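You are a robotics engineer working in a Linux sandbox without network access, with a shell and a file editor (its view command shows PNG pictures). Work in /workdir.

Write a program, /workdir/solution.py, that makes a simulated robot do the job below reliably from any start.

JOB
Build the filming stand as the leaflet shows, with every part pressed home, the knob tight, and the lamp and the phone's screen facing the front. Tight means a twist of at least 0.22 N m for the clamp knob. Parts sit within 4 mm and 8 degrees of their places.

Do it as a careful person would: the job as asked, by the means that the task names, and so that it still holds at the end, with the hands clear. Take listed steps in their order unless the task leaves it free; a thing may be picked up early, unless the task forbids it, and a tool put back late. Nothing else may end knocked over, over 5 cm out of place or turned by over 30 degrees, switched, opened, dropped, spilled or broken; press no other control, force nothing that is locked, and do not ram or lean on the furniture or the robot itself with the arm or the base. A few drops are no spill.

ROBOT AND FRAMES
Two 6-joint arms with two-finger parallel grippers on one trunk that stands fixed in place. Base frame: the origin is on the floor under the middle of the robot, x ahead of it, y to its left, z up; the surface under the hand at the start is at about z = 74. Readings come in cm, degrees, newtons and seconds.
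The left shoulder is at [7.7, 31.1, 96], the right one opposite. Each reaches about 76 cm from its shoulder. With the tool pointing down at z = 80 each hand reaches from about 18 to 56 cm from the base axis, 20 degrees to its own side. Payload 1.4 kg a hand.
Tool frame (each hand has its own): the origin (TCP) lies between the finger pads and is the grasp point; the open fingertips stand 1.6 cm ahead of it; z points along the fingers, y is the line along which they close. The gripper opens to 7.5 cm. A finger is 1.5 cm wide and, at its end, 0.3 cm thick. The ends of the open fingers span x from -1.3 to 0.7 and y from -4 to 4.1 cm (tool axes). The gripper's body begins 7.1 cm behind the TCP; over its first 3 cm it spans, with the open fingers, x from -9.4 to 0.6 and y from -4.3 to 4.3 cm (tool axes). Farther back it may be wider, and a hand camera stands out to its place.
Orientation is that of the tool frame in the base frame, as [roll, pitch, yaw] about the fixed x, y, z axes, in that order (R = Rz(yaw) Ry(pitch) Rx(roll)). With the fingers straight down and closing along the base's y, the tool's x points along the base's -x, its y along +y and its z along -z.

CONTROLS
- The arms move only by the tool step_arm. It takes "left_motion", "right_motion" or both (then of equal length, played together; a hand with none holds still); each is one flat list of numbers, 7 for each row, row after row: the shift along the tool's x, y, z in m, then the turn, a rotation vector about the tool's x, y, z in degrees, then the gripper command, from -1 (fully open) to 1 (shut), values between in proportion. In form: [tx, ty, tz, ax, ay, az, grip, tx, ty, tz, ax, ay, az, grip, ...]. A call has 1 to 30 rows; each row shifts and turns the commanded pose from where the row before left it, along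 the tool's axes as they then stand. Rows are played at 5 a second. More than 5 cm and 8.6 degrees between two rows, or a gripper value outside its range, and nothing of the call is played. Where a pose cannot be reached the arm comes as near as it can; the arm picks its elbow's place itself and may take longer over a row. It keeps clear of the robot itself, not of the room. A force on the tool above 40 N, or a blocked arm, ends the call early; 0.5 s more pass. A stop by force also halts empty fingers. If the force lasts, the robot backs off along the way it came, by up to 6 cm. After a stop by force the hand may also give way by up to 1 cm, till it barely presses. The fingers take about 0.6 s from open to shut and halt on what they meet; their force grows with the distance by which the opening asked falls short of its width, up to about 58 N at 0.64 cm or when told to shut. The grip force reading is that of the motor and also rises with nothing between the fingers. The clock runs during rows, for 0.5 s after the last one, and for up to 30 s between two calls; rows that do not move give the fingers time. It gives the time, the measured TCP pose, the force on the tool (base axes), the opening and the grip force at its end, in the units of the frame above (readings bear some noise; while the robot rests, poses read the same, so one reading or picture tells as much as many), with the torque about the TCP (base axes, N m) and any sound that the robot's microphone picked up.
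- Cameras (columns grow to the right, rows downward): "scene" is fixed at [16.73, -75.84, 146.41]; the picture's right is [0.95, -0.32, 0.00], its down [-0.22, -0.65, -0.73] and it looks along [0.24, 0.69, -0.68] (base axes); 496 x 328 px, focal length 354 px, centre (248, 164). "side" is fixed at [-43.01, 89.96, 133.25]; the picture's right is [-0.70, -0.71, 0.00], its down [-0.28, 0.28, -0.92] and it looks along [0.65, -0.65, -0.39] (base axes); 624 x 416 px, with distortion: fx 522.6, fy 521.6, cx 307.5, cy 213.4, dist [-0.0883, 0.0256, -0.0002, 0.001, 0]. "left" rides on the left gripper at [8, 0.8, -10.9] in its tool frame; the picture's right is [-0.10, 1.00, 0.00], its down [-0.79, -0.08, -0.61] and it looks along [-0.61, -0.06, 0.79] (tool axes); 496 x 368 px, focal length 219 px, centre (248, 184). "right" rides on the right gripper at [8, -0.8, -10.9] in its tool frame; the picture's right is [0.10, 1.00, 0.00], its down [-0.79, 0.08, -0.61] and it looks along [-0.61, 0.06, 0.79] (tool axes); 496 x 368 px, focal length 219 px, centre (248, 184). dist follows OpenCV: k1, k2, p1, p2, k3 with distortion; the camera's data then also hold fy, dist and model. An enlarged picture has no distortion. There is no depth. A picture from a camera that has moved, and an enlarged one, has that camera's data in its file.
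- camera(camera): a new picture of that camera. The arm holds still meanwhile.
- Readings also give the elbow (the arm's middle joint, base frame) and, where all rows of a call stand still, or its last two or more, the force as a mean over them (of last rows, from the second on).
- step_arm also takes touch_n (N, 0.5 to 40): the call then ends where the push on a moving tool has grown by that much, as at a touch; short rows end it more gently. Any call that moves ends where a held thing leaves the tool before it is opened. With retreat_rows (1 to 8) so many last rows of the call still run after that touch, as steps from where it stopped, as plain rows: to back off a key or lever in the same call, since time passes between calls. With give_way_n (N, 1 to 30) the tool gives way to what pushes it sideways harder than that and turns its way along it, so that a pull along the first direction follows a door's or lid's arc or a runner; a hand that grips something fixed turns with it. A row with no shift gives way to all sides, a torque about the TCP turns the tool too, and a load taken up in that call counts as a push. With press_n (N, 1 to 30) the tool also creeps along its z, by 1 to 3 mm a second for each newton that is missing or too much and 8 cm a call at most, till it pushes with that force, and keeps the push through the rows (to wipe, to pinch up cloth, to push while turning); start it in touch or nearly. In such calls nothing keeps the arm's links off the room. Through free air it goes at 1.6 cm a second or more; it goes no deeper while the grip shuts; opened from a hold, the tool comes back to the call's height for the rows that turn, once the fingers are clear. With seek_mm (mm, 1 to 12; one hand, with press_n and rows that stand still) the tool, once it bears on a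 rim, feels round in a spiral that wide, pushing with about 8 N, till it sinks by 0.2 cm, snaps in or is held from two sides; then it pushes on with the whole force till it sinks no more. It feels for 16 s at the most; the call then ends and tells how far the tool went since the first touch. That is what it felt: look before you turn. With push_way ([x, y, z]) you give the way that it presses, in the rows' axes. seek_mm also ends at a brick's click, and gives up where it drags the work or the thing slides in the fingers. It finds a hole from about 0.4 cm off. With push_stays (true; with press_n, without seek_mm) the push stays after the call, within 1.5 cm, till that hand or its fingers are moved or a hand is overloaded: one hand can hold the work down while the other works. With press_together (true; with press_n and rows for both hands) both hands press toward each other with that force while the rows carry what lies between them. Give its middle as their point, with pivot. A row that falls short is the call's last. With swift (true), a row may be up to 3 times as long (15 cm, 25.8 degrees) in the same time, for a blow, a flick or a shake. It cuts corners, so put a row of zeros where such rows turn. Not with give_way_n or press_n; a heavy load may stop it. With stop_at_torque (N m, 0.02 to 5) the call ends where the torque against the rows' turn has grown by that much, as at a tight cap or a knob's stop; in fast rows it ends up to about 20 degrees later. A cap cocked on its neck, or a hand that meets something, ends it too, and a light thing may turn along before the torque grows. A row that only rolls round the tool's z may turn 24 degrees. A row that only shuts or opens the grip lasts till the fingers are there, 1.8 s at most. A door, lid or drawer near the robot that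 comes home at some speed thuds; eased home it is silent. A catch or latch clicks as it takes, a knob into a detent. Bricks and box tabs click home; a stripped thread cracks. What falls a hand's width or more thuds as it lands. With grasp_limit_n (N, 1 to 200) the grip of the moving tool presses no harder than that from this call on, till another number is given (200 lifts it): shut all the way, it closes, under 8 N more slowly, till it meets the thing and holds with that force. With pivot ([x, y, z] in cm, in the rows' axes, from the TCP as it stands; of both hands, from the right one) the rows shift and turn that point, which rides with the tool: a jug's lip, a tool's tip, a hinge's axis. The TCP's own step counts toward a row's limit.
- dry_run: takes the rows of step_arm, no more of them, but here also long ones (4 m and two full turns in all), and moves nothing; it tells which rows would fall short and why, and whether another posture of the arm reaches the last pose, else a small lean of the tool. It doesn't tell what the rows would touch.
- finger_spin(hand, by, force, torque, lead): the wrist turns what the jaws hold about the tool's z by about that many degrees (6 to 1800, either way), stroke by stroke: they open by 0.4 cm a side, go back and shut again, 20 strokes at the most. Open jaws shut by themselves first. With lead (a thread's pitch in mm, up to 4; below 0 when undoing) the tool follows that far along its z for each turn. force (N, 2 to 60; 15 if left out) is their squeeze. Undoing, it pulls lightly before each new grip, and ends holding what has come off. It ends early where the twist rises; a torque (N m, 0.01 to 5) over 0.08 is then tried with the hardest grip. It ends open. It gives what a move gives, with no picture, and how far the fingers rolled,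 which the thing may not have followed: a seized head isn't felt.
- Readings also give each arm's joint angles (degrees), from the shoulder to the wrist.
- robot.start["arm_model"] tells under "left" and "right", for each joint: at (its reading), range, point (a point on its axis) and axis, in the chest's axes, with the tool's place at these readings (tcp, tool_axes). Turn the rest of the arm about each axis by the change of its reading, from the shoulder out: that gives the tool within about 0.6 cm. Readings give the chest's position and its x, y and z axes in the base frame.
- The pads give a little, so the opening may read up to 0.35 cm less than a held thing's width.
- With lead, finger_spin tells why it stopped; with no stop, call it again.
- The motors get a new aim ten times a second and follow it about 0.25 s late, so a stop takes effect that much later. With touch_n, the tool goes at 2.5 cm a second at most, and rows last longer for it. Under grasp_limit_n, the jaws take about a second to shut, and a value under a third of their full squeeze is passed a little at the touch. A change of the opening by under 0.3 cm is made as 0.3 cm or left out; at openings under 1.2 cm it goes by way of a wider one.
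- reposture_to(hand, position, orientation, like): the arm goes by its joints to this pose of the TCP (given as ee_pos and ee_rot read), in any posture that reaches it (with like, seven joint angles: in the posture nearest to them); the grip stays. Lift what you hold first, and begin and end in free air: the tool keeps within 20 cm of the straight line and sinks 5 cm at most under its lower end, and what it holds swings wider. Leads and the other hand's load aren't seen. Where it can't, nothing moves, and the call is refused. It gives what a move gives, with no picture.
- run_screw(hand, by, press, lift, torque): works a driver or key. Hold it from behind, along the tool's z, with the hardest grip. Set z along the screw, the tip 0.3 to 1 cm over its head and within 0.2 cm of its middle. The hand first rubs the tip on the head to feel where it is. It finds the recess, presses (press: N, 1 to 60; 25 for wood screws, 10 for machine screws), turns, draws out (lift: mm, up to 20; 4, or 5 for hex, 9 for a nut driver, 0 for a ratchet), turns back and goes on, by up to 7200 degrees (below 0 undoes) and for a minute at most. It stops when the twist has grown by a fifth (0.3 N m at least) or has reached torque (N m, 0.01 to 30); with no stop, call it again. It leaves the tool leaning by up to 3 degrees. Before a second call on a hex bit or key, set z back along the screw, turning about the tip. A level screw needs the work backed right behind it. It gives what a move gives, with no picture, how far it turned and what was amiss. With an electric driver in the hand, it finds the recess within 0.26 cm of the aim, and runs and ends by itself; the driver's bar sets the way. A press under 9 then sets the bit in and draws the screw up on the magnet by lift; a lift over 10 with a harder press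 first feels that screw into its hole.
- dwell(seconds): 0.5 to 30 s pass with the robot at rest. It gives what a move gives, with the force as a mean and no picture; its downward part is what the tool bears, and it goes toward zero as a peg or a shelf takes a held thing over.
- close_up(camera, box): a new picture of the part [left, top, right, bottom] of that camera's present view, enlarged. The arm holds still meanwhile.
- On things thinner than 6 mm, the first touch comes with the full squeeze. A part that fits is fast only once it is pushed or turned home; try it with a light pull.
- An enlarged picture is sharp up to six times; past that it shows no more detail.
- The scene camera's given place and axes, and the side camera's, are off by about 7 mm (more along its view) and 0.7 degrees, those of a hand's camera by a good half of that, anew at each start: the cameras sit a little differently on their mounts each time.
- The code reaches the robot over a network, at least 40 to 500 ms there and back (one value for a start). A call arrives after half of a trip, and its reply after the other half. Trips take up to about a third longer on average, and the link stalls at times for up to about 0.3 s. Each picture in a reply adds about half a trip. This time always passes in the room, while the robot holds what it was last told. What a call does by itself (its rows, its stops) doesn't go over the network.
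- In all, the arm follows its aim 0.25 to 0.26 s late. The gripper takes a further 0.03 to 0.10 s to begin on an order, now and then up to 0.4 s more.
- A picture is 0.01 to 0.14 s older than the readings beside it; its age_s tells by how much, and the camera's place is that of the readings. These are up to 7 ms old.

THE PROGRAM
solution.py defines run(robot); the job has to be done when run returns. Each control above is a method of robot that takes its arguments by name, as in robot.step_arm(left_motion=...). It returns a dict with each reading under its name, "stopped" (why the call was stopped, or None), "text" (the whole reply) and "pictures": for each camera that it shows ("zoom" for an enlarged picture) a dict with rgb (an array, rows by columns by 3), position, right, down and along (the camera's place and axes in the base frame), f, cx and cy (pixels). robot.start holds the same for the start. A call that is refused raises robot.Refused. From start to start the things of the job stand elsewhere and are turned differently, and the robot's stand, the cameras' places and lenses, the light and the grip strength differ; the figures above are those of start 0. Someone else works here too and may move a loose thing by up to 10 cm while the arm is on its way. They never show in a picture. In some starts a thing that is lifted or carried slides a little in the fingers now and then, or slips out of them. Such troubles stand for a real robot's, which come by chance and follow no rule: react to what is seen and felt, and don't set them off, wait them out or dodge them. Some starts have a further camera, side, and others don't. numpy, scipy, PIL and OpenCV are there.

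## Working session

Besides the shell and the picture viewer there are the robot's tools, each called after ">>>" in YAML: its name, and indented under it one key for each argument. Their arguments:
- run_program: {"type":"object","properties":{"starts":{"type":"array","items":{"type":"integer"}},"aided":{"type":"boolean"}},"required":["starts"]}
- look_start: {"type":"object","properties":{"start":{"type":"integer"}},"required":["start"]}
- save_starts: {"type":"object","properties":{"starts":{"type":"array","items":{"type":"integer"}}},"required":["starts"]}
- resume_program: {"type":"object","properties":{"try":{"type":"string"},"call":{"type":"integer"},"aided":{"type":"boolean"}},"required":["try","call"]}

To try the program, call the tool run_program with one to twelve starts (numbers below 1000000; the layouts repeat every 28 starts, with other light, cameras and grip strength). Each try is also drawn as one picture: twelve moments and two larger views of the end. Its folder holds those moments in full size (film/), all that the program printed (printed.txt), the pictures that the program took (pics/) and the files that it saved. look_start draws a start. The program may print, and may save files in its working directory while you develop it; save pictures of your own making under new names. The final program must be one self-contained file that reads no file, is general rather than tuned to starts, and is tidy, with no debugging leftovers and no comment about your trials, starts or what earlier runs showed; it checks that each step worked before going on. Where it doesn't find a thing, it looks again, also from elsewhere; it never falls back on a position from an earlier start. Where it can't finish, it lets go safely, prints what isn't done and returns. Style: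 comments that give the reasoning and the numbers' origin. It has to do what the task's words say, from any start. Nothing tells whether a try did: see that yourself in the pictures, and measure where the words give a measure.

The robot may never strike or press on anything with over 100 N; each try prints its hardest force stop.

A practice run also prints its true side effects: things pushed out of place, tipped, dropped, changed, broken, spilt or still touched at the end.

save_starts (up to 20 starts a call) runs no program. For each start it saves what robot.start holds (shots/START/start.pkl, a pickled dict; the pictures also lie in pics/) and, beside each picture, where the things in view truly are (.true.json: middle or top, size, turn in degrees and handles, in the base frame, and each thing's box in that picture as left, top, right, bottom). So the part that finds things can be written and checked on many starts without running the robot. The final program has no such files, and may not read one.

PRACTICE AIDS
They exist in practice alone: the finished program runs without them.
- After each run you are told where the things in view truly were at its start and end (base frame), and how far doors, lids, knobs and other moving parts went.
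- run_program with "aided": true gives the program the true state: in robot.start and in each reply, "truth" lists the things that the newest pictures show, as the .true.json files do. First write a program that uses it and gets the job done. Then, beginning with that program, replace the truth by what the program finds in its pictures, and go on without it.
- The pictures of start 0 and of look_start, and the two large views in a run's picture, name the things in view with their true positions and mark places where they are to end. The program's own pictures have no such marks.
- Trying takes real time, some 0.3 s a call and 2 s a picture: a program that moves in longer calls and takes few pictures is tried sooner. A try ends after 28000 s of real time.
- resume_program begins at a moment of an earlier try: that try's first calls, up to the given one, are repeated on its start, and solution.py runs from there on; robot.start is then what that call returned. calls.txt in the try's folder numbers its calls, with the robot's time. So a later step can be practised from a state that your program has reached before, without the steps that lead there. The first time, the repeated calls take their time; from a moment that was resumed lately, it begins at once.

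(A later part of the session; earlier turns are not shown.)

```bash
cd /workdir && cat src/i_search.py
```

```text
from h_plan import *

# --------------------------------------------------------------------------------------
# Finding things wherever and however they lie. Poses are guessed by laying a model edge on
# an edge in a picture, judged by edges and colours in all views, and the best are fitted.
# --------------------------------------------------------------------------------------
# Hue and its half-width, least and most saturation, least and most brightness, with the bench top as
# grey of brightness 1. The ranges hold nine tenths of what each colour shows in light, shade and glare.
COLOURS = {"black": (0, 180, 0, 0.4, 0, 0.6), "dark": (0, 180, 0, 0.15, 0.15, 0.75), "mat": (0, 180, 0, 0.12, 0.7, 1.2),
           "metal": (0, 180, 0, 0.3, 0.5, 9), "light": (0, 180, 0, 0.25, 0.5, 9), "white": (0, 180, 0, 0.14, 1.15, 9),
           "red": (2, 7, 0.3, 1, 0.25, 9), "orange": (24, 4, 0.62, 1, 0.3, 9), "yellow": (40, 4, 0.5, 1, 0.35, 9),
           "blue": (221, 12, 0.3, 1, 0.25, 9), "purple": (290, 45, 0.18, 1, 0.2, 9), "wood": (30, 5, 0.3, 0.58, 0.35, 9),
           "hole": (0, 180, 0.2, 1, 0, 0.9), "led": (38, 14, 0.08, 0.55, 0.9, 9), "phone": (0, 180, 0, 1, 0, 1.1),
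           "bench": (0, 180, 0, 0.3, 0.65, 1.6)}
SUPPORTS = (WORK_BOARD, PHONE_BLOCK, PHONE_IN_BLOCK, PARTS_BLOCK, BASE)  # flat things that others may lie on
# The holes in which parts stand: 2.2 cm deep for the column, 1.4 for a peg, 1.7 for the phone.
PEG_HOLES = [(PHONE_BLOCK, shift(1.8, 0, 0.8) @ turn(Z, 90)), (PARTS_BLOCK, shift(3, 0, 0.8)), (PARTS_BLOCK, shift(-3, -6, 0.8))]
HOLES = {COLUMN: [(PARTS_BLOCK, shift(-3, 7))], PHONE: [(PHONE_BLOCK, shift(-2, 0, 0.45) @ turn(Z, 90))],
         CRADLE: PEG_HOLES, LAMP: PEG_HOLES, MICROPHONE: PEG_HOLES}
DIRECTIONS = np.array([(math.sqrt(1 - z * z) * math.cos(2.4 * k), math.sqrt(1 - z * z) * math.sin(2.4 * k), z)
                       for k, z in enumerate(np.linspace(-0.992, 0.992, 128))])


def likeness(hsv, ranges):
    """1 within a colour's ranges, falling to 0 outside."""
    hue, half, least_s, most_s, least_v, most_v = np.moveaxis(np.asarray(ranges, np.float32), -1, 0)
    off = np.abs((hsv[..., 0] * np.float32(1.5) - hue + 180) % 360 - 180)
    s, v = hsv[..., 1] / np.float32(250), hsv[..., 2] / np.float32(80)
    excess = np.max([(off - half) / 5, (least_s - s) / 0.1, (s - most_s) / 0.1, (least_v - v) / 0.2, (v - most_v) / 0.2], 0)
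    return np.clip(1 - excess, 0, 1)


class Looks:
    """For each direction from which a kind is seen: some points on its edges, on its faces and just outside it."""

    def __init__(self, kind):
        shape, rows = kind.shape, []
        points, normals, colours = surface(shape.solids, shape.reach / 7)
        inner = np.minimum(cKDTree(shape.point).query(points)[0] / 0.25, 1) ** 2
        ranges = np.array([COLOURS[colour] for colour in colours])
        for direction in DIRECTIONS:
            eye = shape.middle + 9000 * direction
            edge, along, out, _ = shape.outline(eye, 1 + len(shape.point) // 400)
            halo = edge + 0.9 * out
            halo = halo[~shape.hides(halo - 50 * direction, eye) & out.any(1)]
            i = np.linspace(0, len(edge) - 1, 56).astype(int)
            area = (0.01 + inner) * np.maximum(normals @ direction, 0) * ~shape.hides(points + 0.02 * normals, eye)
            j = np.searchsorted(np.cumsum(area), (np.arange(24) + 0.5) / 24 * area.sum())
            rows.append((edge[i], along[i], np.r_[points[j], halo[np.linspace(0, len(halo) - 1, 16).astype(int)]],
                         np.r_[ranges[j], [COLOURS["bench"]] * 16]))
        self.edges, self.along, self.faces, self.ranges = (np.array(column, np.float32) for column in zip(*rows))
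        self.keys = [c for c in sorted(set(colours)) if np.mean(colours == c) > 0.15 and c != "phone"]


looks = functools.lru_cache(None)(Looks)


class Clues:
    """A view's edges and colours, and the part of it that the robot and the known things account for."""

    def __init__(self, view, bench):
        self.view = view
        image = view.smooth(0.8)
        gx, gy = (cv2.Sobel(image, cv2.CV_32F, *order, scale=0.25) for order in ((1, 0), (0, 1)))
        size = np.hypot(gx, gy)
        gx, gy = (np.take_along_axis(g, size.argmax(2)[..., None], 2)[..., 0] for g in (gx, gy))
        floor = 2.5 * np.percentile(size.max(2), 35) + 0.04 * image.mean(2)
        edges = cv2.Canny(np.int16(100 * gx / floor), np.int16(100 * gy / floor), 60, 110, L2gradient=True) > 0
        # The direction of an edge is averaged over some pixels, as twice its angle.
        doubled = cv2.GaussianBlur(np.dstack([gx * gx - gy * gy, 2 * gx * gy]), (0, 0), 1.5)
        angle = (np.arctan2(doubled[..., 1], doubled[..., 0]) / 2 + math.pi / 2) % math.pi
        self.pixels, self.angles = np.argwhere(edges)[:, ::-1], angle[edges]
        # nearness[k]: pixels to the next edge that runs within 17 degrees of k eighths of a half turn.
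        self.nearness = np.array([np.minimum(cv2.distanceTransform(
            np.uint8(~(edges & (np.abs((angle * 8 / math.pi - k + 4) % 8 - 4) < 0.75))), cv2.DIST_L2, 3), 255)
            for k in range(8)], np.uint8)
        self.explain(bench.standing())
        grid = np.mgrid[:view.size[0]:6, :view.size[1]:6].reshape(2, -1).T
        grid = grid[bench.on_table(view.ground(grid, BOARD)) & self.bare[grid[:, 1], grid[:, 0]]]
        # Colours are taken against the bench top's grey; a view that shows little of it goes by the camera's last one.
        if len(grid) > 1000 or view.name not in bench.greys:
            bench.greys[view.name] = np.median(image[grid[:, 1], grid[:, 0]] if len(grid) > 20 else image.reshape(-1, 3), axis=0)
        self.hsv = np.uint8(np.minimum(cv2.cvtColor(image / bench.greys[view.name], cv2.COLOR_RGB2HSV) * (1 / 1.5, 250, 80), 255))

    def explain(self, things):
        view = self.view
        view.camera = view.eye.T
        known, filled = np.zeros((2, *view.size[::-1]), np.uint8)

        def fill(mask, shape, T):
            for solid in shape.solids:
                corners = apply(T, solid.corners)
                if (apply(inv(view.camera), corners)[:, 2] > 0).any():
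                    cv2.fillConvexPoly(mask, cv2.convexHull(np.int32(view.project(corners).round())), 1)

        for shape, T in view.covers:
            fill(known, shape, view.camera @ T)
        for centre, radius in view.balls:
            depth = apply(inv(view.camera), centre)[2]
            if depth > radius:
                cv2.circle(known, np.int32(view.project(centre)).tolist(), int(view.f * radius / depth), 1, -1)
        for thing in things:
            if thing.kind is not WORK_BOARD:
                fill(filled if thing.kind in SUPPORTS else known, thing.kind.body, thing.T)
            if thing.kind in SUPPORTS:
                points, along, _, _ = thing.kind.shape.outline(apply(inv(thing.T), view.camera[:3, 3]), 2)
                ends = apply(thing.T, points[:, None] + along[:, None] * thing.kind.shape.step * np.array([[-1], [1]]))
                cv2.polylines(known, np.int32(view.project(ends).round()), False, 1)
        self.open = cv2.dilate(known, np.ones((5, 5), np.uint8)) == 0
        self.open[[0, -1]] = self.open[:, [0, -1]] = False
        self.bare = self.open & (filled == 0)

    def at(self, pixels):
        pixels = np.clip(np.rint(pixels), 0, self.view.size - 1).astype(int)
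        return pixels[..., 1], pixels[..., 0]

    def judge(self, kind, poses, tolerance):
        """For each pose: the matched and the open share of its edges, of its faces and of its surroundings."""
        view, look = self.view, looks(kind)
        T = (inv(view.camera) @ poses).astype(np.float32)
        middle = apply(T, kind.shape.middle[None])[:, 0]
        seen = np.argmin(np.einsum("nij,ni->nj", T[:, :3, :3], middle) @ DIRECTIONS.T, 1)
        points, along, faces = apply(T, look.edges[seen]), look.along[seen] @ np.swapaxes(T[:, :3, :3], 1, 2), apply(T, look.faces[seen])
        depth = np.maximum(points[..., 2:], 1)
        flat = points[..., :2] / depth
        run = along[..., :2] - flat * along[..., 2:]
        at = self.at(flat * view.f + view.centre)
        off = self.nearness[(np.rint(np.arctan2(run[..., 1], run[..., 0]) * (8 / math.pi)).astype(int) % 8, *at)]
        edges, edges_open = np.exp(-0.5 * (off / (1 + tolerance * view.f / depth[..., 0])) ** 2), self.open[at]
        at = self.at(faces[..., :2] / np.maximum(faces[..., 2:], 1) * view.f + view.centre)
        colours = likeness(self.hsv[at], look.ranges[seen])
        terms = (edges, edges_open), (colours[:, :24], self.open[at][:, :24]), (colours[:, 24:], self.bare[at][:, 24:])
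        return np.array([[(value * counts).mean(1), counts.mean(1)] for value, counts in terms])

    def guess(self, kind, bench, level):
        """Poses in which one of the kind's level edges lies on an open edge beside one of its colours."""
        view, look = self.view, looks(kind)
        seeds = np.flatnonzero(self.open[self.at(self.pixels)] & bench.on_table(view.ground(self.pixels, BOARD + 1)))
        across = np.c_[-np.sin(self.angles[seeds]), np.cos(self.angles[seeds])]
        beside = self.hsv[self.at(self.pixels[seeds] + np.multiply.outer((-3, 3), across))]
        seeds = seeds[np.max([likeness(beside, COLOURS[key]) for key in look.keys], (0, 1), initial=0) > 0.7]
        if len(seeds) < 15:
            return np.zeros((0, 4, 4))
        seeds = RANDOM.choice(seeds, min(6 * len(seeds), 12000 if kind.shape.reach > 20 else 2500))
        pixels, angles = self.pixels[seeds], self.angles[seeds]
        # The first rest is the most common one.
        poses = np.array(kind.rests)[RANDOM.integers(len(kind.rests), size=len(seeds)) * (RANDOM.random(len(seeds)) < 0.7)]
        side = RANDOM.choice(np.flatnonzero(DIRECTIONS[:, 2] > 0.5), len(seeds))
        seen = np.argmax(np.einsum("nij,ni->nj", poses[:, :3, :3], DIRECTIONS[side]) @ DIRECTIONS.T, 1)
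        along = look.along[seen] @ np.swapaxes(poses[:, :3, :3], 1, 2)
        rows, which = np.arange(len(seeds)), (RANDOM.random(along.shape[:2]) * (np.abs(along[..., 2]) < 0.3)).argmax(1)
        point, along = apply(poses, look.edges[seen, which][:, None])[:, 0], along[rows, which]
        height = level(view.ground(pixels, BOARD + point[:, 2])) + point[:, 2]
        spot = view.ground(pixels, height)
        run = view.ground(pixels + np.c_[np.cos(angles), np.sin(angles)], height) - spot
        yaw = np.arctan2(run[:, 1], run[:, 0]) - np.arctan2(along[:, 1], along[:, 0]) + math.pi * RANDOM.integers(2, size=len(seeds))
        motion = np.tile(np.eye(4), (len(seeds), 1, 1))
        motion[:, :3, :3] = rotations(np.outer(yaw, Z))
        motion[:, :3, 3] = spot - apply(motion, point[:, None])[:, 0]
        return motion @ poses


class Search:
    """A search for things in some views."""

    def __init__(self, bench, views, tumbled=False):
        self.bench, self.tumbled, self.clues = bench, tumbled, [Clues(view, bench) for view in views]
        self._map_heights()

    def _map_heights(self):
        """Heights of what a thing may lie on, on a grid of 0.25 cm; each is shrunk by one cell."""
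        self.heights = np.full((480, 720), TABLE, np.float32)
        solids = [apply(t.T, solid.corners) for t in self.bench.standing() if t.kind is not LEAFLET for solid in t.kind.body.solids]
        for corners in sorted(solids, key=lambda corners: corners[:, 2].max()):
            # Nothing lies on what is as narrow and tall as the stand or the phone.
            if corners[:, 2].max() < BOARD + 4:
                cv2.fillConvexPoly(self.heights, cv2.convexHull(np.int32(4 * corners[:, [1, 0]] + (360.5, 0.5))), corners[:, 2].max())
        self.heights = cv2.erode(self.heights, np.ones((3, 3), np.uint8))

    def level(self, points):
        cells = np.clip(np.rint(4 * points[..., :2] + (0, 360)), 0, (479, 719)).astype(int)
        return self.heights[cells[..., 0], cells[..., 1]]

    def dropped(self, kind, poses):
        probes = apply(poses, kind.probes[:120])
        poses = poses.copy()
        poses[:, 2, 3] += (self.level(probes) - probes[..., 2]).max(1)
        return poses

    def judge(self, kind, poses, tolerance, clues=None):
        # What no view shows counts as a poor match.
        sums = np.tile(np.array([[[0.06], [0.3]], [[0.06], [0.3]], [[0.06], [0.1]]]), len(poses))
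        middles = apply(poses, kind.shape.middle[None])[:, 0]
        for clue in clues or self.clues:
            view = clue.view
            margin = kind.shape.reach * view.f / np.linalg.norm(middles - view.camera[:3, 3], axis=1)
            near = np.flatnonzero(view.holds(view.project(middles), -0.7 * margin[:, None]))
            if len(near):
                sums[..., near] += clue.judge(kind, poses[near], tolerance)
        edges, colours, halo = sums[:, 0] / sums[:, 1]
        # Unless it has fallen, a thing needs more evidence for lying otherwise than steadily or standing in a hole.
        usual = (np.abs(poses[:, 2, 2] - kind.rests[0][2, 2]) < 0.5) | (poses[:, 2, 2] > 0.9)
        look = (0.2 + 0.8 * colours) * (0.3 + 0.7 * halo) * np.where(usual | self.tumbled, 1, 0.75)
        return edges * look, look

    def unlike(self, kind, poses, scores, count):
        """The best few poses that differ from each other."""
        order, chosen = np.argsort(-scores), []
        marks = kind.shape.middle + 0.6 * np.diag(kind.shape.high - kind.shape.middle)
        places = apply(poses[order], marks)
        while len(order) and len(chosen) < count:
            chosen.append(order[0])
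            twins = apply(poses[order[0]] @ kind.symmetries, marks)
            far = np.linalg.norm(places[:, None] - twins, axis=-1).max(2).min(1) > 0.4 + 0.15 * kind.shape.reach
            order, places = order[far], places[far]
        return poses[chosen]

    def refine(self, kind, poses):
        """Let each pose creep toward a better match, leaning if it must."""
        reach, middle = kind.shape.reach, kind.shape.middle
        lean = 0 if kind in SUPPORTS or kind is LEAFLET else 1
        for scale in (1.0, 0.8, 0.6, 0.4, 0.25):
            step = scale * (0.25 + 0.04 * reach)
            trials = np.repeat(poses, 40, 0)
            noise = RANDOM.normal(size=(len(trials), 5)) * (RANDOM.random((len(trials), 5)) < 0.6)
            noise[::40] = 0
            centres = apply(trials, middle[None])[:, 0] + step * noise[:, :3] * (1, 1, 0)
            trials[:, :3, :3] = rotations(noise[:, [3, 4, 2]] * (0.15 * scale * lean, 0.15 * scale * lean, step / reach)) @ trials[:, :3, :3]
            trials[:, :3, 3] = centres - trials[:, :3, :3] @ middle
            trials = self.dropped(kind, trials)
            scores = self.judge(kind, trials, 0.6 * step)[0].reshape(-1, 40)
            poses = trials.reshape(-1, 40, 4, 4)[np.arange(len(poses)), scores.argmax(1)]
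        return poses, scores.max(1)

    def showing(self, kind, T, share=0.25):
        """The views that hold a good part of a thing at a pose, the sharpest first."""
        probes = apply(T, kind.probes)
        views = [(clue.view, clue.view.holds(clue.view.project(probes)).mean()) for clue in self.clues]
        views.sort(key=lambda pair: -pair[1] ** 2 * pair[0].f / norm(pair[0].camera[:3, 3] - T[:3, 3]))
        return [view for view, part in views if part > share]

    def best(self, kind, *hints):
        """The likeliest poses of one more thing of this kind, as fits with their scores; hints are tried as well."""
        self._map_heights()
        tolerance, guesses = 0.15 + 0.03 * kind.shape.reach, []
        for clue in self.clues:
            clue.explain(self.bench.standing())
            # The phone can only stand in its slot, unless it has fallen.
            poses = clue.guess(kind, self.bench, self.level) if kind is not PHONE or self.tumbled else ()
            if len(poses):
                guesses += list(poses[np.argsort(-self.judge(kind, poses, tolerance, [clue])[0])[:150]])
        poses = [block.T @ hole @ turn(Z, angle) for holder, hole in HOLES.get(kind, []) for block in self.bench.all(holder)
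                 for angle in range(0, 360 // kind.turns, 180 if kind is PHONE else 90)]
        if poses:
            poses = list(self.unlike(kind, np.array(poses), self.judge(kind, np.array(poses), tolerance)[0], 2))
        if guesses:
            guesses = self.dropped(kind, np.array(guesses))
            leaders = self.unlike(kind, *self.refine(kind, self.unlike(kind, guesses, self.judge(kind, guesses, tolerance)[0], 12)), 2)
            # A thing turned end for end or on its back has much the same outline, so these are tried too.
            flips = [about(kind.shape.middle, turn(axis, 180)) for axis in (X, Y, Z)]
            flips = [T for T in leaders[0] @ np.array(flips) if max(rest[2, :3] @ T[2, :3] for rest in kind.rests) > 0.8]
            poses += list(self.unlike(kind, *self.refine(kind, np.array([*leaders, *flips])), 4))
        results = []
        for T in poses + list(hints):
            level = kind in SUPPORTS or kind is LEAFLET
            cov = spread(0.5, 0.5, 0.5, 0.7, 0.7, 2) if level else spread(0.25, 0.25, 0.2, 4, 4, 4)
            result = fit(self.showing(kind, T, 0.1)[:5], [(kind.shape, np.eye(4))], T, cov, self.bench.hiders())
            result.score = result.support * self.judge(kind, result.T[None], 0.1)[1][0] * result.count / (result.count + 10)
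            results.append(result)
        return sorted(results, key=lambda result: -result.score)

    def admit(self, views):
        """Take in the views whose cameras can be placed by the known things; returns the others."""
        def landmarks(view):
            view.camera = view.eye.T
            return [t for t in self.bench.standing() if t.kind is WORK_BOARD
                    or view.holds(view.project(apply(t.T, t.kind.probes)), -30).mean() > 0.15]

        left = []
        for view in sorted(views, key=lambda view: -sum(t.kind.shape.reach for t in landmarks(view))):
            clue, things = Clues(view, self.bench), landmarks(view)
            if self.place_camera(clue, things):
                self.clues.append(clue)
                for thing in things:
                    self.bench.observe(view, thing, 0.42)
            else:
                left.append(view)
        return left

    def place_camera(self, clue, things):
        """A camera may be some cm and degrees off: seek the motion of all known things that fits its picture."""
        bench, view = self.bench, clue.view
        clue.explain([])
        centre = shift(*view.ground(view.size / 2, BOARD))
        H = min(things, key=lambda t: norm(t.middle - centre[:3, 3])).jacobian(centre[:3, 3]) - view.eye.jacobian(centre[:3, 3])
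        floor = spread(0.2, 0.2, 0.3, 0.6, 0.6, 0.4)
        prior = bench.belief.covariance(H) + floor
        doubt, root = math.sqrt(prior[0, 0] + prior[1, 1]), np.linalg.cholesky(prior)
        leaders = np.zeros((1, 6))
        for scale, count, keep in ((1.3, 2000, 12), (0.4, 800, 6), (0.15, 400, 3), (0.07, 200, 1)):
            trials = leaders[np.arange(count) % len(leaders)] + scale * RANDOM.standard_normal((count, 6)) * (np.arange(count) >= keep)[:, None]
            motions = np.tile(centre, (count, 1, 1))
            motions[:, :3, :3] = rotations(trials @ root[3:].T)
            motions[:, :3, 3] += trials @ root[:3].T
            score = -0.02 * (trials ** 2).sum(1)
            for thing in things:
                terms = clue.judge(thing.kind, motions @ inv(centre) @ thing.T, 0.1 + 0.25 * scale * doubt)
                score += 2 * (terms[0, 0] - 0.3 * terms[0, 1]) + terms[1, 0] - 0.6 * terms[1, 1]
            leaders, start = trials[np.argsort(-score)[:keep]], motions[score.argmax()]
        result = fit([view], [(t.kind.shape, inv(centre) @ t.T) for t in things], centre, prior, start=start, rounds=4, wide=False)
        if result.support > 0.42:
            bench.believe(H, centre, prior, result, floor)
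        return result.support > 0.42 or doubt < 0.6

    def collect(self, kinds, least):
        """Seek each of these kinds in turn; returns those that were not found."""
        missing = []
        for kind in kinds:
            results = self.best(PHONE_IN_BLOCK if kind is PHONE_BLOCK else kind)
            if results and results[0].score > least:
                self.adopt(kind, results[0])
            else:
                missing.append(kind)
        return missing

    def settled(self, kind, T):
        """A fitted pose laid on what is under it, flat if it nearly is, and how far that may be out."""
        ups = (np.array(kind.rests)[:, None] @ kind.symmetries)[..., 2, :3].reshape(-1, 3) @ T[:3, :3].T
        up = ups[ups[:, 2].argmax()]
        flat = kind in SUPPORTS or up[2] > math.cos(math.radians(3.5))
        if flat:
            T = about(apply(T, kind.shape.middle), swing(up, Z)) @ T
        laid = self.dropped(kind, T[None])[0]
        if kind in SUPPORTS:
            return laid, spread(2, 2, 0.03, 0.1, 0.1, 3)
        # What would have to be lifted far for that stands in a hole.
        if laid[2, 3] > T[2, 3] + 0.9:
            return T, spread(2, 2, 0.3, 5, 5, 5)
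        return laid, spread(2, 2, 0.1, 2, 2, 5) if flat else spread(2, 2, 0.1 + 0.03 * kind.shape.reach, 5, 5, 5)

    def adopt(self, kind, result, thing=None):
        """Believe a fit: tie the thing to the camera that shows it best, then let the other views check it."""
        bench, views = self.bench, self.showing(kind, result.T)
        T, cov = self.settled(kind, result.T)
        if thing is None:
            thing = Thing(kind, bench.room, T, cov)
            bench.things.append(thing)
        thing.reset(bench.room, T, cov)
        for view in views[:1]:
            H = thing.jacobian(T[:3, 3]) - view.eye.jacobian(T[:3, 3])
            bench.belief.update(H, inv(result.cov), inv(result.cov) @ between(T, result.T), spread(0.06, 0.06, 0.1, 0.5, 0.5, 0.4))
        for view in views[1:5]:
            bench.observe(view, thing)
        return thing


def find_board(clue):
    """The board's edges are faint, but all round them its grey is bluer and darker than the table's beige."""
    view, along = clue.view, (np.arange(14) + 0.5) / 7 - 1
    rims = [[(42 * a, s * (17.5 + out), 0) for a in along] for out in (-1.2, 1.2) for s in (1, -1)]
    ends = [[(s * (42 + out), 17.5 * a, 0) for a in along] for out in (-1.2, 1.2) for s in (1, -1)]
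    pairs = np.concatenate([np.reshape(rims, (2, -1, 3)), np.reshape(ends, (2, -1, 3))], 1)
    # A plan of the table in cells of 0.5 cm, from x = -20 and y = -90.
    pixels = view.project(np.dstack([*np.mgrid[-20:110:0.5, -90:90:0.5], np.full((260, 360), BOARD - 0.3)]))
    plan = np.log(view.sample(pixels, 1.0) + 5)
    blue, light = plan[..., 2] - plan[..., 0], np.where(clue.open[clue.at(pixels)], plan[..., 1], np.nan)
    x, y = (np.ravel(cells)[:, None] for cells in np.mgrid[90:180, 110:250])
    best = 0.0, None
    for yaw in np.arange(-110, -69.9, 1.25):
        inside, outside = ((x + dx, y + dy) for dx, dy, _ in np.rint(2 * apply(turn(Z, yaw), pairs)).astype(int).transpose(0, 2, 1))
        bluer, darker = blue[inside] - blue[outside], light[outside] - light[inside]
        score = ((bluer > 0.05) & (bluer < 0.3) & (darker > 0.03) & (darker < 0.45)).mean(1)
        near = score > score.max() - 0.03
        if score.max() > best[0]:
            best = score.max(), shift(np.median(x[near]) / 2 - 20, np.median(y[near]) / 2 - 90, TABLE) @ turn(Z, yaw)
    return best
```

```bash
cd /workdir && cat src/j_scout.py
```

```text
from i_search import *

# --------------------------------------------------------------------------------------
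# Where to look: over the whole table at first, then closely at each thing before it is taken.
# --------------------------------------------------------------------------------------
LANDMARKS = [PARTS_BLOCK, PHONE_BLOCK, BASE, LONG_ARM, MEDIUM_ARM, SHORT_ARM]
# The surest come first, so that what they cover is not taken for something else.
SMALL_PARTS = [LEAFLET, PHONE, KNOB, SLEEVE, SLEEVE, SLEEVE, WINDSCREEN, REMOTE, LAMP, CRADLE, COLUMN, MICROPHONE]
# Points in the board's frame at which the hands' cameras are aimed; each sees some 15 cm round its point.
STATIONS = [(-35, 11), (-33, -11), (-11, -11), (-11, 11), (11, 11), (11, -11), (33, -11), (35, 11)]


def patch_of_table(T, wide, deep):
    return apply(T, [(x * wide / 2, y * deep / 2, z) for x in (-1, 1) for y in (-1, 1) for z in (0, 3)])


class Scout:
    def __init__(self, bench):
        self.bench = bench

    def scene_tiles(self):
        """Enlarged pictures of the board and the table round it, from the fixed camera."""
        return [self.bench.picture("scene", patch_of_table(self.bench.board.T @ shift(x, y), 36, 25))
                for x in (-36, 0, 36) for y in (-11, 14)]

    def hand_views(self, points, avoid=()):
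        bench, views = self.bench, []
        for point in points:
            try:
                arm = bench.go_look(point, 35, avoid=avoid)
                views.append(bench.keep(bench.picture(arm.side, point[None], 15)))
            except Trouble as trouble:
                print(f"Leaving out a view: {trouble}.")
        return views

    def locate_board(self):
        bench = self.bench
        for name in sorted(bench.eyes.keys() - SIDES):
            search = Search(bench, [bench.picture(name)])
            share, T = find_board(search.clues[0])
            if share > 0.3:
                result = fit([search.clues[0].view], [(WORK_BOARD.shape, np.eye(4))], T, spread(0.8, 0.8, 0.2, 0.3, 0.3, 1))
                return search.adopt(WORK_BOARD, result)
        raise Trouble("the work board is not to be seen")

    def survey(self):
        bench = self.bench
        bench.things = []
        # Until the things are known, the arms keep above the tallest, a column standing in its block.
        tallest = BOARD - TABLE + 16.1
        bench.unseen = [(Shape(box(70, 160, 0, tallest, "black"), None), shift(52, 0, TABLE))]
        for arm in bench.arms.values():
            bench.calibrate_eye(arm)
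            bench.park(arm)
        board = self.locate_board()
        leaflet_zone = Shape(box(120, 20, 0, 27, "black", (0, 38)), None), board.T
        bench.unseen = [(Shape(box(120, 44, 0, tallest, "black", (0, 8)), None), board.T), leaflet_zone]
        search = Search(bench, self.scene_tiles())
        missing = search.collect(LANDMARKS, 0.45)
        views = self.hand_views(apply(board.T, [(x, y, 0) for x, y in STATIONS]))
        # The large things place the hands' cameras, whose views then show more large things.
        for least in (0.38, 0.28):
            views = search.admit(views)
            missing = search.collect(missing, least)
        search.admit(views)
        search.collect(SMALL_PARTS, 0.2)
        bench.unseen = [] if bench.all(LEAFLET) else [leaflet_zone]
        for thing in bench.things:
            if thing is not board:
                bench.lay(thing)

    def look_for(self, thing, views, doubted=()):
        """Fits for a thing in some views, the best first; the doubted things are not taken as known."""
        bench, known = self.bench, self.bench.things
        bench.things = [t for t in known if t is not thing and t not in doubted and not bench.rides_on(t, thing)]
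        search = Search(bench, views, thing.tumbled)
        results = search.best(thing.kind, thing.T)
        if results and results[0].score > 0.25:
            search.adopt(thing.kind, results[0], thing)
            bench.lay(thing)
        bench.things = known
        return [result for result in results if results[0].score > 0.25]

    def confirm(self, thing):
        """Look at a thing from near, and from further sides while another way of lying fits nearly as well."""
        bench, kind, views = self.bench, thing.kind, []
        while len(views) < 3:
            arm = bench.go_look(thing.middle, 21 + kind.shape.reach / 2, avoid=[view.camera[:3, 3] for view in views])
            views.append(bench.keep(bench.picture(arm.side, thing.corners, 4)))
            bench.observe(views[-1], thing, jump=NUDGE if len(views) == 1 else None)
            results = self.look_for(thing, views)
            if not results and len(views) > 1:
                return False
            rivals = [r.score for r in results if apart(r.T, thing.T @ nearest(thing, r.T))[1] > 25]
            if results and results[0].score > max(0.35, 1.15 * max(rivals, default=0)):
                break
        return True

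    def seek(self, thing):
        """Find a thing that is not where it was thought to be: nearby at first, then anywhere, then from other sides."""
        bench, here, eyes = self.bench, np.r_[thing.middle[:2], BOARD], []
        stations = apply(bench.board.T, [(x, y, 0) for x, y in STATIONS])
        for points in ([here], stations, stations * (1, 1.25, 1)):
            views = self.hand_views(points, eyes)
            eyes += [view.camera[:3, 3] for view in views]
            for arm in bench.arms.values():
                bench.park(arm)
            views += self.scene_tiles() if len(points) > 1 else [bench.picture("scene", patch_of_table(shift(*here), 28, 28))]
            # What has only been seen from afar may be this very thing, taken for another.
            doubted = [t for t in bench.things if not t.checked and t.kind in SMALL_PARTS and t.kind is not thing.kind]
            for others in ([], doubted):
                if self.look_for(thing, views, others) and self.confirm(thing):
                    return True
        return False

    def inspect(self, thing):
        """Make sure of where and how a loose thing lies."""
        if not (thing.checked or self.confirm(thing) or self.seek(thing)):
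            raise Trouble(f"the {thing.name} is nowhere to be seen")
        thing.checked, thing.tumbled = True, False

    def missing(self, kind):
        """Seek a thing that has not been seen at all."""
        thing = Thing(kind, self.bench.room, self.bench.board.T @ kind.rests[0], spread(2, 2, 2, 5, 5, 5))
        self.bench.things.append(thing)
        if not self.seek(thing):
            self.bench.things.remove(thing)
            raise Trouble(f"no {kind.name} is to be seen")
        thing.checked = True
        return thing
```

```bash
cd /workdir && cat src/k_job.py
```

```text
from j_scout import *

# --------------------------------------------------------------------------------------
# The job.
# --------------------------------------------------------------------------------------
SEATED = spread(0.04, 0.04, 0.04, 0.6, 0.6, 1.5)  # the play of a part in its seat
HUNG_UP = spread(0.05, 0.05, 1.5, 2, 2, 2)        # how a part may stick on its way to its seat


def in_axes(T, cov):
    return turned(T) @ cov @ turned(T).T


class Job:
    def __init__(self, robot):
        self.robot, self.bench = robot, Bench(robot)
        self.planner, self.scout = Planner(self.bench), Scout(self.bench)
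        self.placed, self.built = {}, []

    # ---- looking while at work

    def look_at_load(self, arm, guesses=()):
        """Check that the hand still holds its load, and see how. guesses: other poses that it may have in the hand."""
        bench, thing = self.bench, arm.load
        if arm.width < 0.4:
            raise Trouble(f"the {thing.name} is not in the hand")
        view = bench.picture(arm.side, thing.corners, 1 + len(guesses) / 3)
        if len(guesses):
            cov = spread(0.25, 0.1, 0.25, 4, 4, 4)
            best = max((fit([view], [(thing.shape, np.eye(4))], arm.T @ local, in_axes(arm.T, cov)) for local in guesses),
                       key=lambda result: result.support)
            thing.reset(arm, inv(arm.T) @ best.T, cov / 4)
        if bench.observe(view, thing, jump=SLIP).support < 0.35:
            raise Trouble(f"the {thing.name} does not sit in the hand as it should")

    def look_at_stand(self, arm, points=None, margin=1.0, jump=None, camera=None):
        """Fit the held part and all built parts in one picture, so that the camera's errors cancel."""
        view = self.bench.picture(camera or arm.side, points, margin)
        fits = [self.bench.observe(view, thing, jump=jump if thing.kind is BASE else None) for thing in self.built]
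        if arm.load:
            self.bench.observe(view, arm.load, jump=None if camera else SLIP)
        return sum(f.support * f.count for f in fits) / (1 + sum(f.count for f in fits))

    # ---- taking and letting go

    def grasp(self, thing, pick):
        """Come in along the fingers, close them on the thing, and check the width."""
        bench, arm = self.bench, pick.arm
        offered = isinstance(thing.parent, Arm)
        if not offered:
            bench.park(bench.other(arm))
        arm.opening = pick.opening
        bench.go(arm, thing.T @ pick.grasp @ shift(z=-STAND_OFF if offered else -BACK))
        for back in (BACK, 2) if offered else (2,):
            view, before = bench.picture(arm.side, thing.corners, 2.5 if back == BACK else 1.5), thing.T
            if bench.observe(view, thing, jump=SLIP if offered else NUDGE if bench.loose(thing) else None).support < 0.35:
                thing.checked = False
                raise Trouble(f"the {thing.name} is not where it was")
            if not offered and np.linalg.norm(thing.corners - apply(before, thing.kind.body.corners), axis=1).max() > 2.5:
                raise Trouble(f"the {thing.name} has moved")
            if not arm.line(thing.T @ pick.grasp @ shift(z=-back), 0.3):
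                raise Trouble(f"the hand was stopped short of the {thing.name}")
        T = thing.T @ pick.grasp
        arm.settle(T @ shift(z=-2), T[:3, 3], in_axes(T, spread(0.2, 0.15, 0.4, 2, 2, 2)))
        if not arm.line(T, 0.3):
            raise Trouble(f"the hand was stopped short of the {thing.name}")
        arm.settle(T, T[:3, 3], in_axes(T, spread(0.15, 0.12, 0.12, 2, 2, 2)))
        arm.grip(pick.width - 0.6 if thing.kind.soft else 0)
        # The pads give, so the opening reads up to 0.35 cm less than the width. What is pinched askew may swing square.
        least = 0.4 * pick.width if pick.skewed or thing.kind.soft else pick.width - 0.5
        if not least < arm.width < pick.width + 0.25:
            thing.checked = False
            raise Trouble(f"the fingers did not close on the {thing.name} as planned")

    def take(self, thing, pick):
        """Grasp a thing and lift it clear of where it lay or stood, or have the other hand let go of it."""
        arm, giver = pick.arm, thing.parent if isinstance(thing.parent, Arm) else None
        self.grasp(thing, pick)
        if giver:
            self.let_go(giver, arm, STAND_OFF)
        else:
            thing.hand_to(arm)
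        # The pads square the thing up and centre it.
        held, middle = thing.local, apply(thing.local @ pick.grasp, PAD * Z)
        axes = np.array([way * held[:3, :3] @ axis for _, axis, _, _ in thing.kind.grips for way in (1, -1)])
        across = axes[axes[:, 1].argmax()] if pick.skewed else (held @ pick.grasp)[:3, 1]
        squared = shift(y=-middle[1]) @ about(middle, swing(across, Y)) @ held
        thing.reset(arm, squared, spread(0.15, 0.05, 0.15, 1, 2, 1))
        arm.load = thing
        if thing.kind.soft:
            # Foam flattens between the pads; only the strip midway between them keeps its shape.
            thing.shape = Shape(thing.kind.shape.solids, 0.06, lambda points: np.abs(apply(squared, points)[:, 1]) < 0.6)
        if giver:
            self.bench.park(giver)
        elif not arm.line(shift(z=3) @ arm.T, 0.3):
            raise Trouble(f"the {thing.name} did not come up freely")
        self.look_at_load(arm, slide(held, squared, 4) if pick.skewed else ())

    def let_go(self, arm, parent, back=BACK):
        """Open just enough to leave, and draw back along the fingers."""
        thing, arm.load = arm.load, None
        if thing:
            thing.hand_to(parent)
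            thing.shape = thing.kind.shape
        arm.grip(max(arm.width, 3.2 * (thing is not None and thing.kind.soft)) + 1.2)
        arm.line(arm.T @ shift(z=-back))

    def lift(self, thing, goal=None):
        self.scout.inspect(thing)
        pick = self.planner.pick(thing, goal)
        if pick is None:
            raise Trouble(f"no way to take the {thing.name}")
        self.take(thing, pick)

    def fetch(self, thing, goal):
        """Get a part into a grasp with which it can be fitted."""
        bench, planner = self.bench, self.planner
        for _ in range(6):
            if not isinstance(thing.parent, Arm):
                self.lift(thing, goal)
            arm = thing.parent
            direct = planner.direct(arm, goal)
            meeting, pick = planner.meeting(arm, goal) if direct.cost > PASS + 4 else (None, None)
            cost = min(direct.cost, pick.cost if pick else np.inf)
            spot = planner.putting(arm, goal) if thing.kind.steady and cost > PUT + 4 else None
            if spot and spot.cost < cost:
                self.set_down(spot)
            elif cost < direct.cost:
                bench.go(arm, meeting @ inv(thing.local))
                self.look_at_load(arm)
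                self.take(thing, pick)
            elif cost < np.inf:
                return direct
        raise Trouble(f"no way to carry the {thing.name}")

    def tool_at(self, plan, height):
        """The tool's pose at which its load is this far above its goal."""
        return shift(z=height) @ plan.T @ inv(plan.arm.load.local)

    def height(self, plan):
        """How far the load is above its goal."""
        return plan.arm.load.middle[2] - apply(plan.T, plan.arm.load.kind.shape.middle)[2]

    def set_down(self, plan):
        bench, arm = self.bench, plan.arm
        thing = arm.load
        bench.park(bench.other(arm))
        bench.go(arm, self.tool_at(plan, 2))
        self.look_at_load(arm)
        arm.line(self.tool_at(plan, 1), 0.2)
        arm.settle(self.tool_at(plan, 1), thing.middle, spread(0.4, 0.4, 0.3, 1.5, 1.5, 3))
        arm.line(self.tool_at(plan, plan.short or -0.25), 0.12)
        self.let_go(arm, bench.room)
        bench.lay(thing)
        thing.loosen(spread(0.15, 0.15, 0.5, 4, 4, 2))
        bench.rests_like(thing, plan.T)
        thing.checked = bench.observe(bench.picture(arm.side, thing.corners, 1.5), thing, jump=NUDGE).support > 0.45

    def put_aside(self, thing):
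        if not isinstance(thing.parent, Arm):
            self.lift(thing)
        spot = self.planner.putting(thing.parent)
        if spot is None:
            raise Trouble(f"no room to put the {thing.name} down")
        self.set_down(spot)

    # ---- the base

    def drag(self, base, pick, path):
        """Slide the base along a path. It weighs 2.6 kg, of which the hand bears its payload of 1.4."""
        bench, arm = self.bench, pick.arm
        self.grasp(base, pick)
        base.hand_to(arm)
        arm.load = base
        # The rest of its weight makes 7 N of friction, and twists the wrist by 4 degrees.
        twist = sum(between(A, B)[5] for A, B in zip(path, path[1:]))
        beyond = path[-1] @ turn(Z, np.clip(math.degrees(twist) / 2, -4, 4))
        way = (path[-1, :3, 3] - path[0, :3, 3]) * (1, 1, 0)
        # Much faster than 1 cm a second, the base chatters and takes the board along.
        arm.follow(arm.joints(np.array([*path[1:], beyond]) @ inv(base.local)), 0.13, force=7 * way / max(norm(way), 6))
        arm.load = None
        bench.lay(base)
        arm.play([arm.rest(arm.q)] * 2)
        self.let_go(arm, None)
        base.loosen(spread(0.6, 0.6, 1, 5, 5, 3))
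        bench.rests_like(base, path[0])
        bench.board.loosen(spread(0.4, 0.4, 0, 0, 0, 0.6))
        base.checked = False

    def move_base(self):
        bench, base = self.bench, self.bench.all(BASE)[0]
        for _ in range(8):
            self.scout.inspect(base)
            path, blocking = self.planner.base_path(base)
            bench.reserved = [(BASE.body, T) for T in ([base.T] if path is None else path[::2])]
            for thing in sorted(blocking, key=lambda t: -t.middle[2]):
                self.put_aside(thing)
            if path is None:
                break
            self.drag(base, *self.planner.dragging(base, path))
        bench.reserved = [(Shape(box(28, 20, 0, 20, "black", (2, 0)), None), base.T)]
        self.built.append(base)

    # ---- fitting a part

    def hover(self, plan, gap, slack, aside=(0, 0), tries=6):
        """Hold the load's lower end a gap over its mate's mouth, to within some slack."""
        arm, depth = plan.arm, plan.goal.depth
        T = shift(*aside) @ self.tool_at(plan, depth + gap)
        if abs(self.height(plan) - depth - gap) > 0.3:
            arm.line(T, 0.2)
        arm.settle(T, plan.T[:3, 3] + depth * Z, spread(slack, slack, 3 * slack, *[16 * slack] * 3), tries)

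    def line_up(self, plan):
        """Bring the load just over its mate's mouth, and see from all sides how the two stand."""
        arm, mouth = plan.arm, plan.T[:3, 3] + plan.goal.depth * Z
        self.hover(plan, 0.8, 0.15)
        self.look_at_stand(arm, np.vstack([plan.goal.parent.corners, arm.load.corners]))
        self.hover(plan, 0.4, 0.1)
        for camera in self.bench.eyes.keys() - SIDES:
            self.look_at_stand(arm, mouth[None], 6, camera=camera)
        self.look_at_stand(arm, mouth + np.outer((2.5, -1.5), Z), 3)

    def tap(self, plan, aside):
        """Lower the load lightly a little aside of the mouth's middle; returns where it lands."""
        arm = plan.arm
        self.hover(plan, 0.3, 0.05, aside, 3)
        arm.line(shift(*aside) @ self.tool_at(plan, plan.goal.depth - 0.75), 0.1, force=-Z)
        return arm.load.T[:2, 3] - plan.T[:2, 3]

    def enter(self, plan):
        """Bring the load's lower end into its mate.

        The parts have no chamfers and about 1 mm of play, and the cameras are as far out. The wrist is too soft
        to slide a part about on a rim, so it is tapped down, each time where the mouth now most likely is.
        """
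        bench, arm, goal = self.bench, plan.arm, plan.goal
        bench.park(bench.other(arm))
        bench.go(arm, self.tool_at(plan, goal.rise + 1))
        self.look_at_load(arm)
        self.look_at_stand(arm, jump=NUDGE)
        self.hover(plan, goal.rise - goal.depth, 0.15)
        for doubt in (0.08, 0.12, 0.16):
            self.line_up(plan)
            mouths = doubt * RANDOM.normal(size=(600, 2))
            odds, near = np.ones(600), np.exp(-((mouths[:, None] - mouths) ** 2).sum(2) / (2 * 0.06 ** 2))
            for _ in range(8):
                landed = self.tap(plan, mouths[(near @ odds).argmax()])
                if self.height(plan) < goal.depth - min(0.42, goal.depth / 2):
                    return
                odds *= 1 - 0.9 * np.exp(-((mouths - landed) ** 2).sum(1) / (2 * 0.06 ** 2))
        raise Trouble(f"the {arm.load.name} does not go in")

    def sink(self, plan):
        """Slide the load down in short strokes, each aimed at the mate's axis anew."""
        arm, stuck = plan.arm, 0
        while stuck < 3 and self.height(plan) > plan.short + 0.25:
            before = self.height(plan)
            arm.line(self.tool_at(plan, max(plan.short - 0.1, before - 2)), 0.2, force=-3 * stuck * Z)
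            stuck = stuck + 1 if self.height(plan) > before - 0.15 else 0

    def push(self, arm, most=32):
        """Push straight down, ever harder, until a snap is heard. Returns whether it was."""
        arm.heard.clear()
        for force in (*np.arange(8, most, 6), most):
            if not arm.play([arm.rest(arm.q, -(force - step) * Z) for step in (3, 0, 0)]) or any("snap" in sound for sound in arm.heard):
                break
        arm.play([arm.rest(arm.q, -share * force * Z) for share in (0.5, 0.2)])
        arm.play([arm.rest(arm.q)])
        return any("snap" in sound for sound in arm.heard)

    def tighten(self, knob, goal):
        """Screw the knob down, stroke by stroke, until it sits on the top hub and a fresh stroke hardly turns it.

        The strokes stop at 0.42 N m: about twice what is asked for, since the reading is rough, and half what the thread bears.
        """
        bench = self.bench
        arm, stroke = self.planner.stroke(knob)
        bench.park(bench.other(arm))
        arm.opening = 5.0
        bench.go(arm, knob.T @ stroke[0] @ shift(z=-BACK))
        self.look_at_stand(arm, knob.corners, 3)
        # The thread takes six turns.
        for _ in range(4 + 600 // len(stroke)):
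            T = knob.T @ stroke[0]
            arm.line(T, 0.3)
            arm.settle(T, T[:3, 3], in_axes(T, spread(0.15, 0.12, 0.2, 2, 2, 4)))
            arm.grip(0)
            if not 3.2 < arm.width < 3.9:
                raise Trouble("the fingers did not close on the knob")
            arm.follow(arm.joints(knob.T @ stroke[1:]), 0.7, force=-Z, stop_at_torque=0.42)
            resists = "torque" in str(arm.reply["stopped"])
            arm.grip(5.0)
            reached = np.argmin([apart(arm.T, knob.T @ G)[1] for G in stroke])
            arm.follow(arm.joints(shift(z=0.3) @ knob.T @ stroke[reached::-1]), 1.3)
            knob.loosen(spread(0.01, 0.01, 0.1, 0.1, 0.1, 0.1))
            self.look_at_stand(arm, knob.corners, 2)
            if resists and reached < 5 and knob.local[2, 3] < goal.local[2, 3] + 0.25:
                return self.let_go(arm, None)
        raise Trouble("the knob does not get tight")

    def leave(self, arm, thing, goal):
        """Let go of a part in its seat and look at it; returns how far above its place it is."""
        self.let_go(arm, goal.parent)
        symmetry = min(thing.kind.symmetries, key=lambda S: apart(goal.T @ S, thing.T)[1])
        thing.reset(goal.parent, goal.local @ symmetry, SEATED)
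        self.look_at_stand(arm, thing.corners, 3)
        self.bench.observe(self.bench.picture(arm.side, thing.corners, 2), thing, jump=HUNG_UP)
        return thing.local[2, 3] - goal.local[2, 3]

    def fit_part(self, kind, goal):
        bench = self.bench
        thing = min((t for t in bench.all(kind) if t not in self.built), key=lambda t: norm(t.middle - goal.T[:3, 3]))
        plan = self.fetch(thing, goal)
        arm = plan.arm
        self.enter(plan)
        self.sink(plan)
        home = goal.finish == "slide"
        if goal.finish == "press" and wrist_lever(arm.T) < 7:
            home = self.push(arm)
        high = self.leave(arm, thing, goal)
        if goal.finish == "turn":
            self.built.append(thing)
            self.tighten(thing, goal)
        elif high > 0.25 or not home and goal.finish == "press":
            pick = self.planner.pressing(thing)
            self.grasp(thing, pick)
            self.push(pick.arm)
            self.leave(pick.arm, thing, goal)
        self.built.append(thing)
        self.placed[kind] = thing

    def work(self):
        self.scout.survey()
        self.move_base()
        for kind, goal in leaflet(self.built[0], self.placed):
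            self.fit_part(kind, goal)
        for arm in self.bench.arms.values():
            self.bench.park(arm)
```

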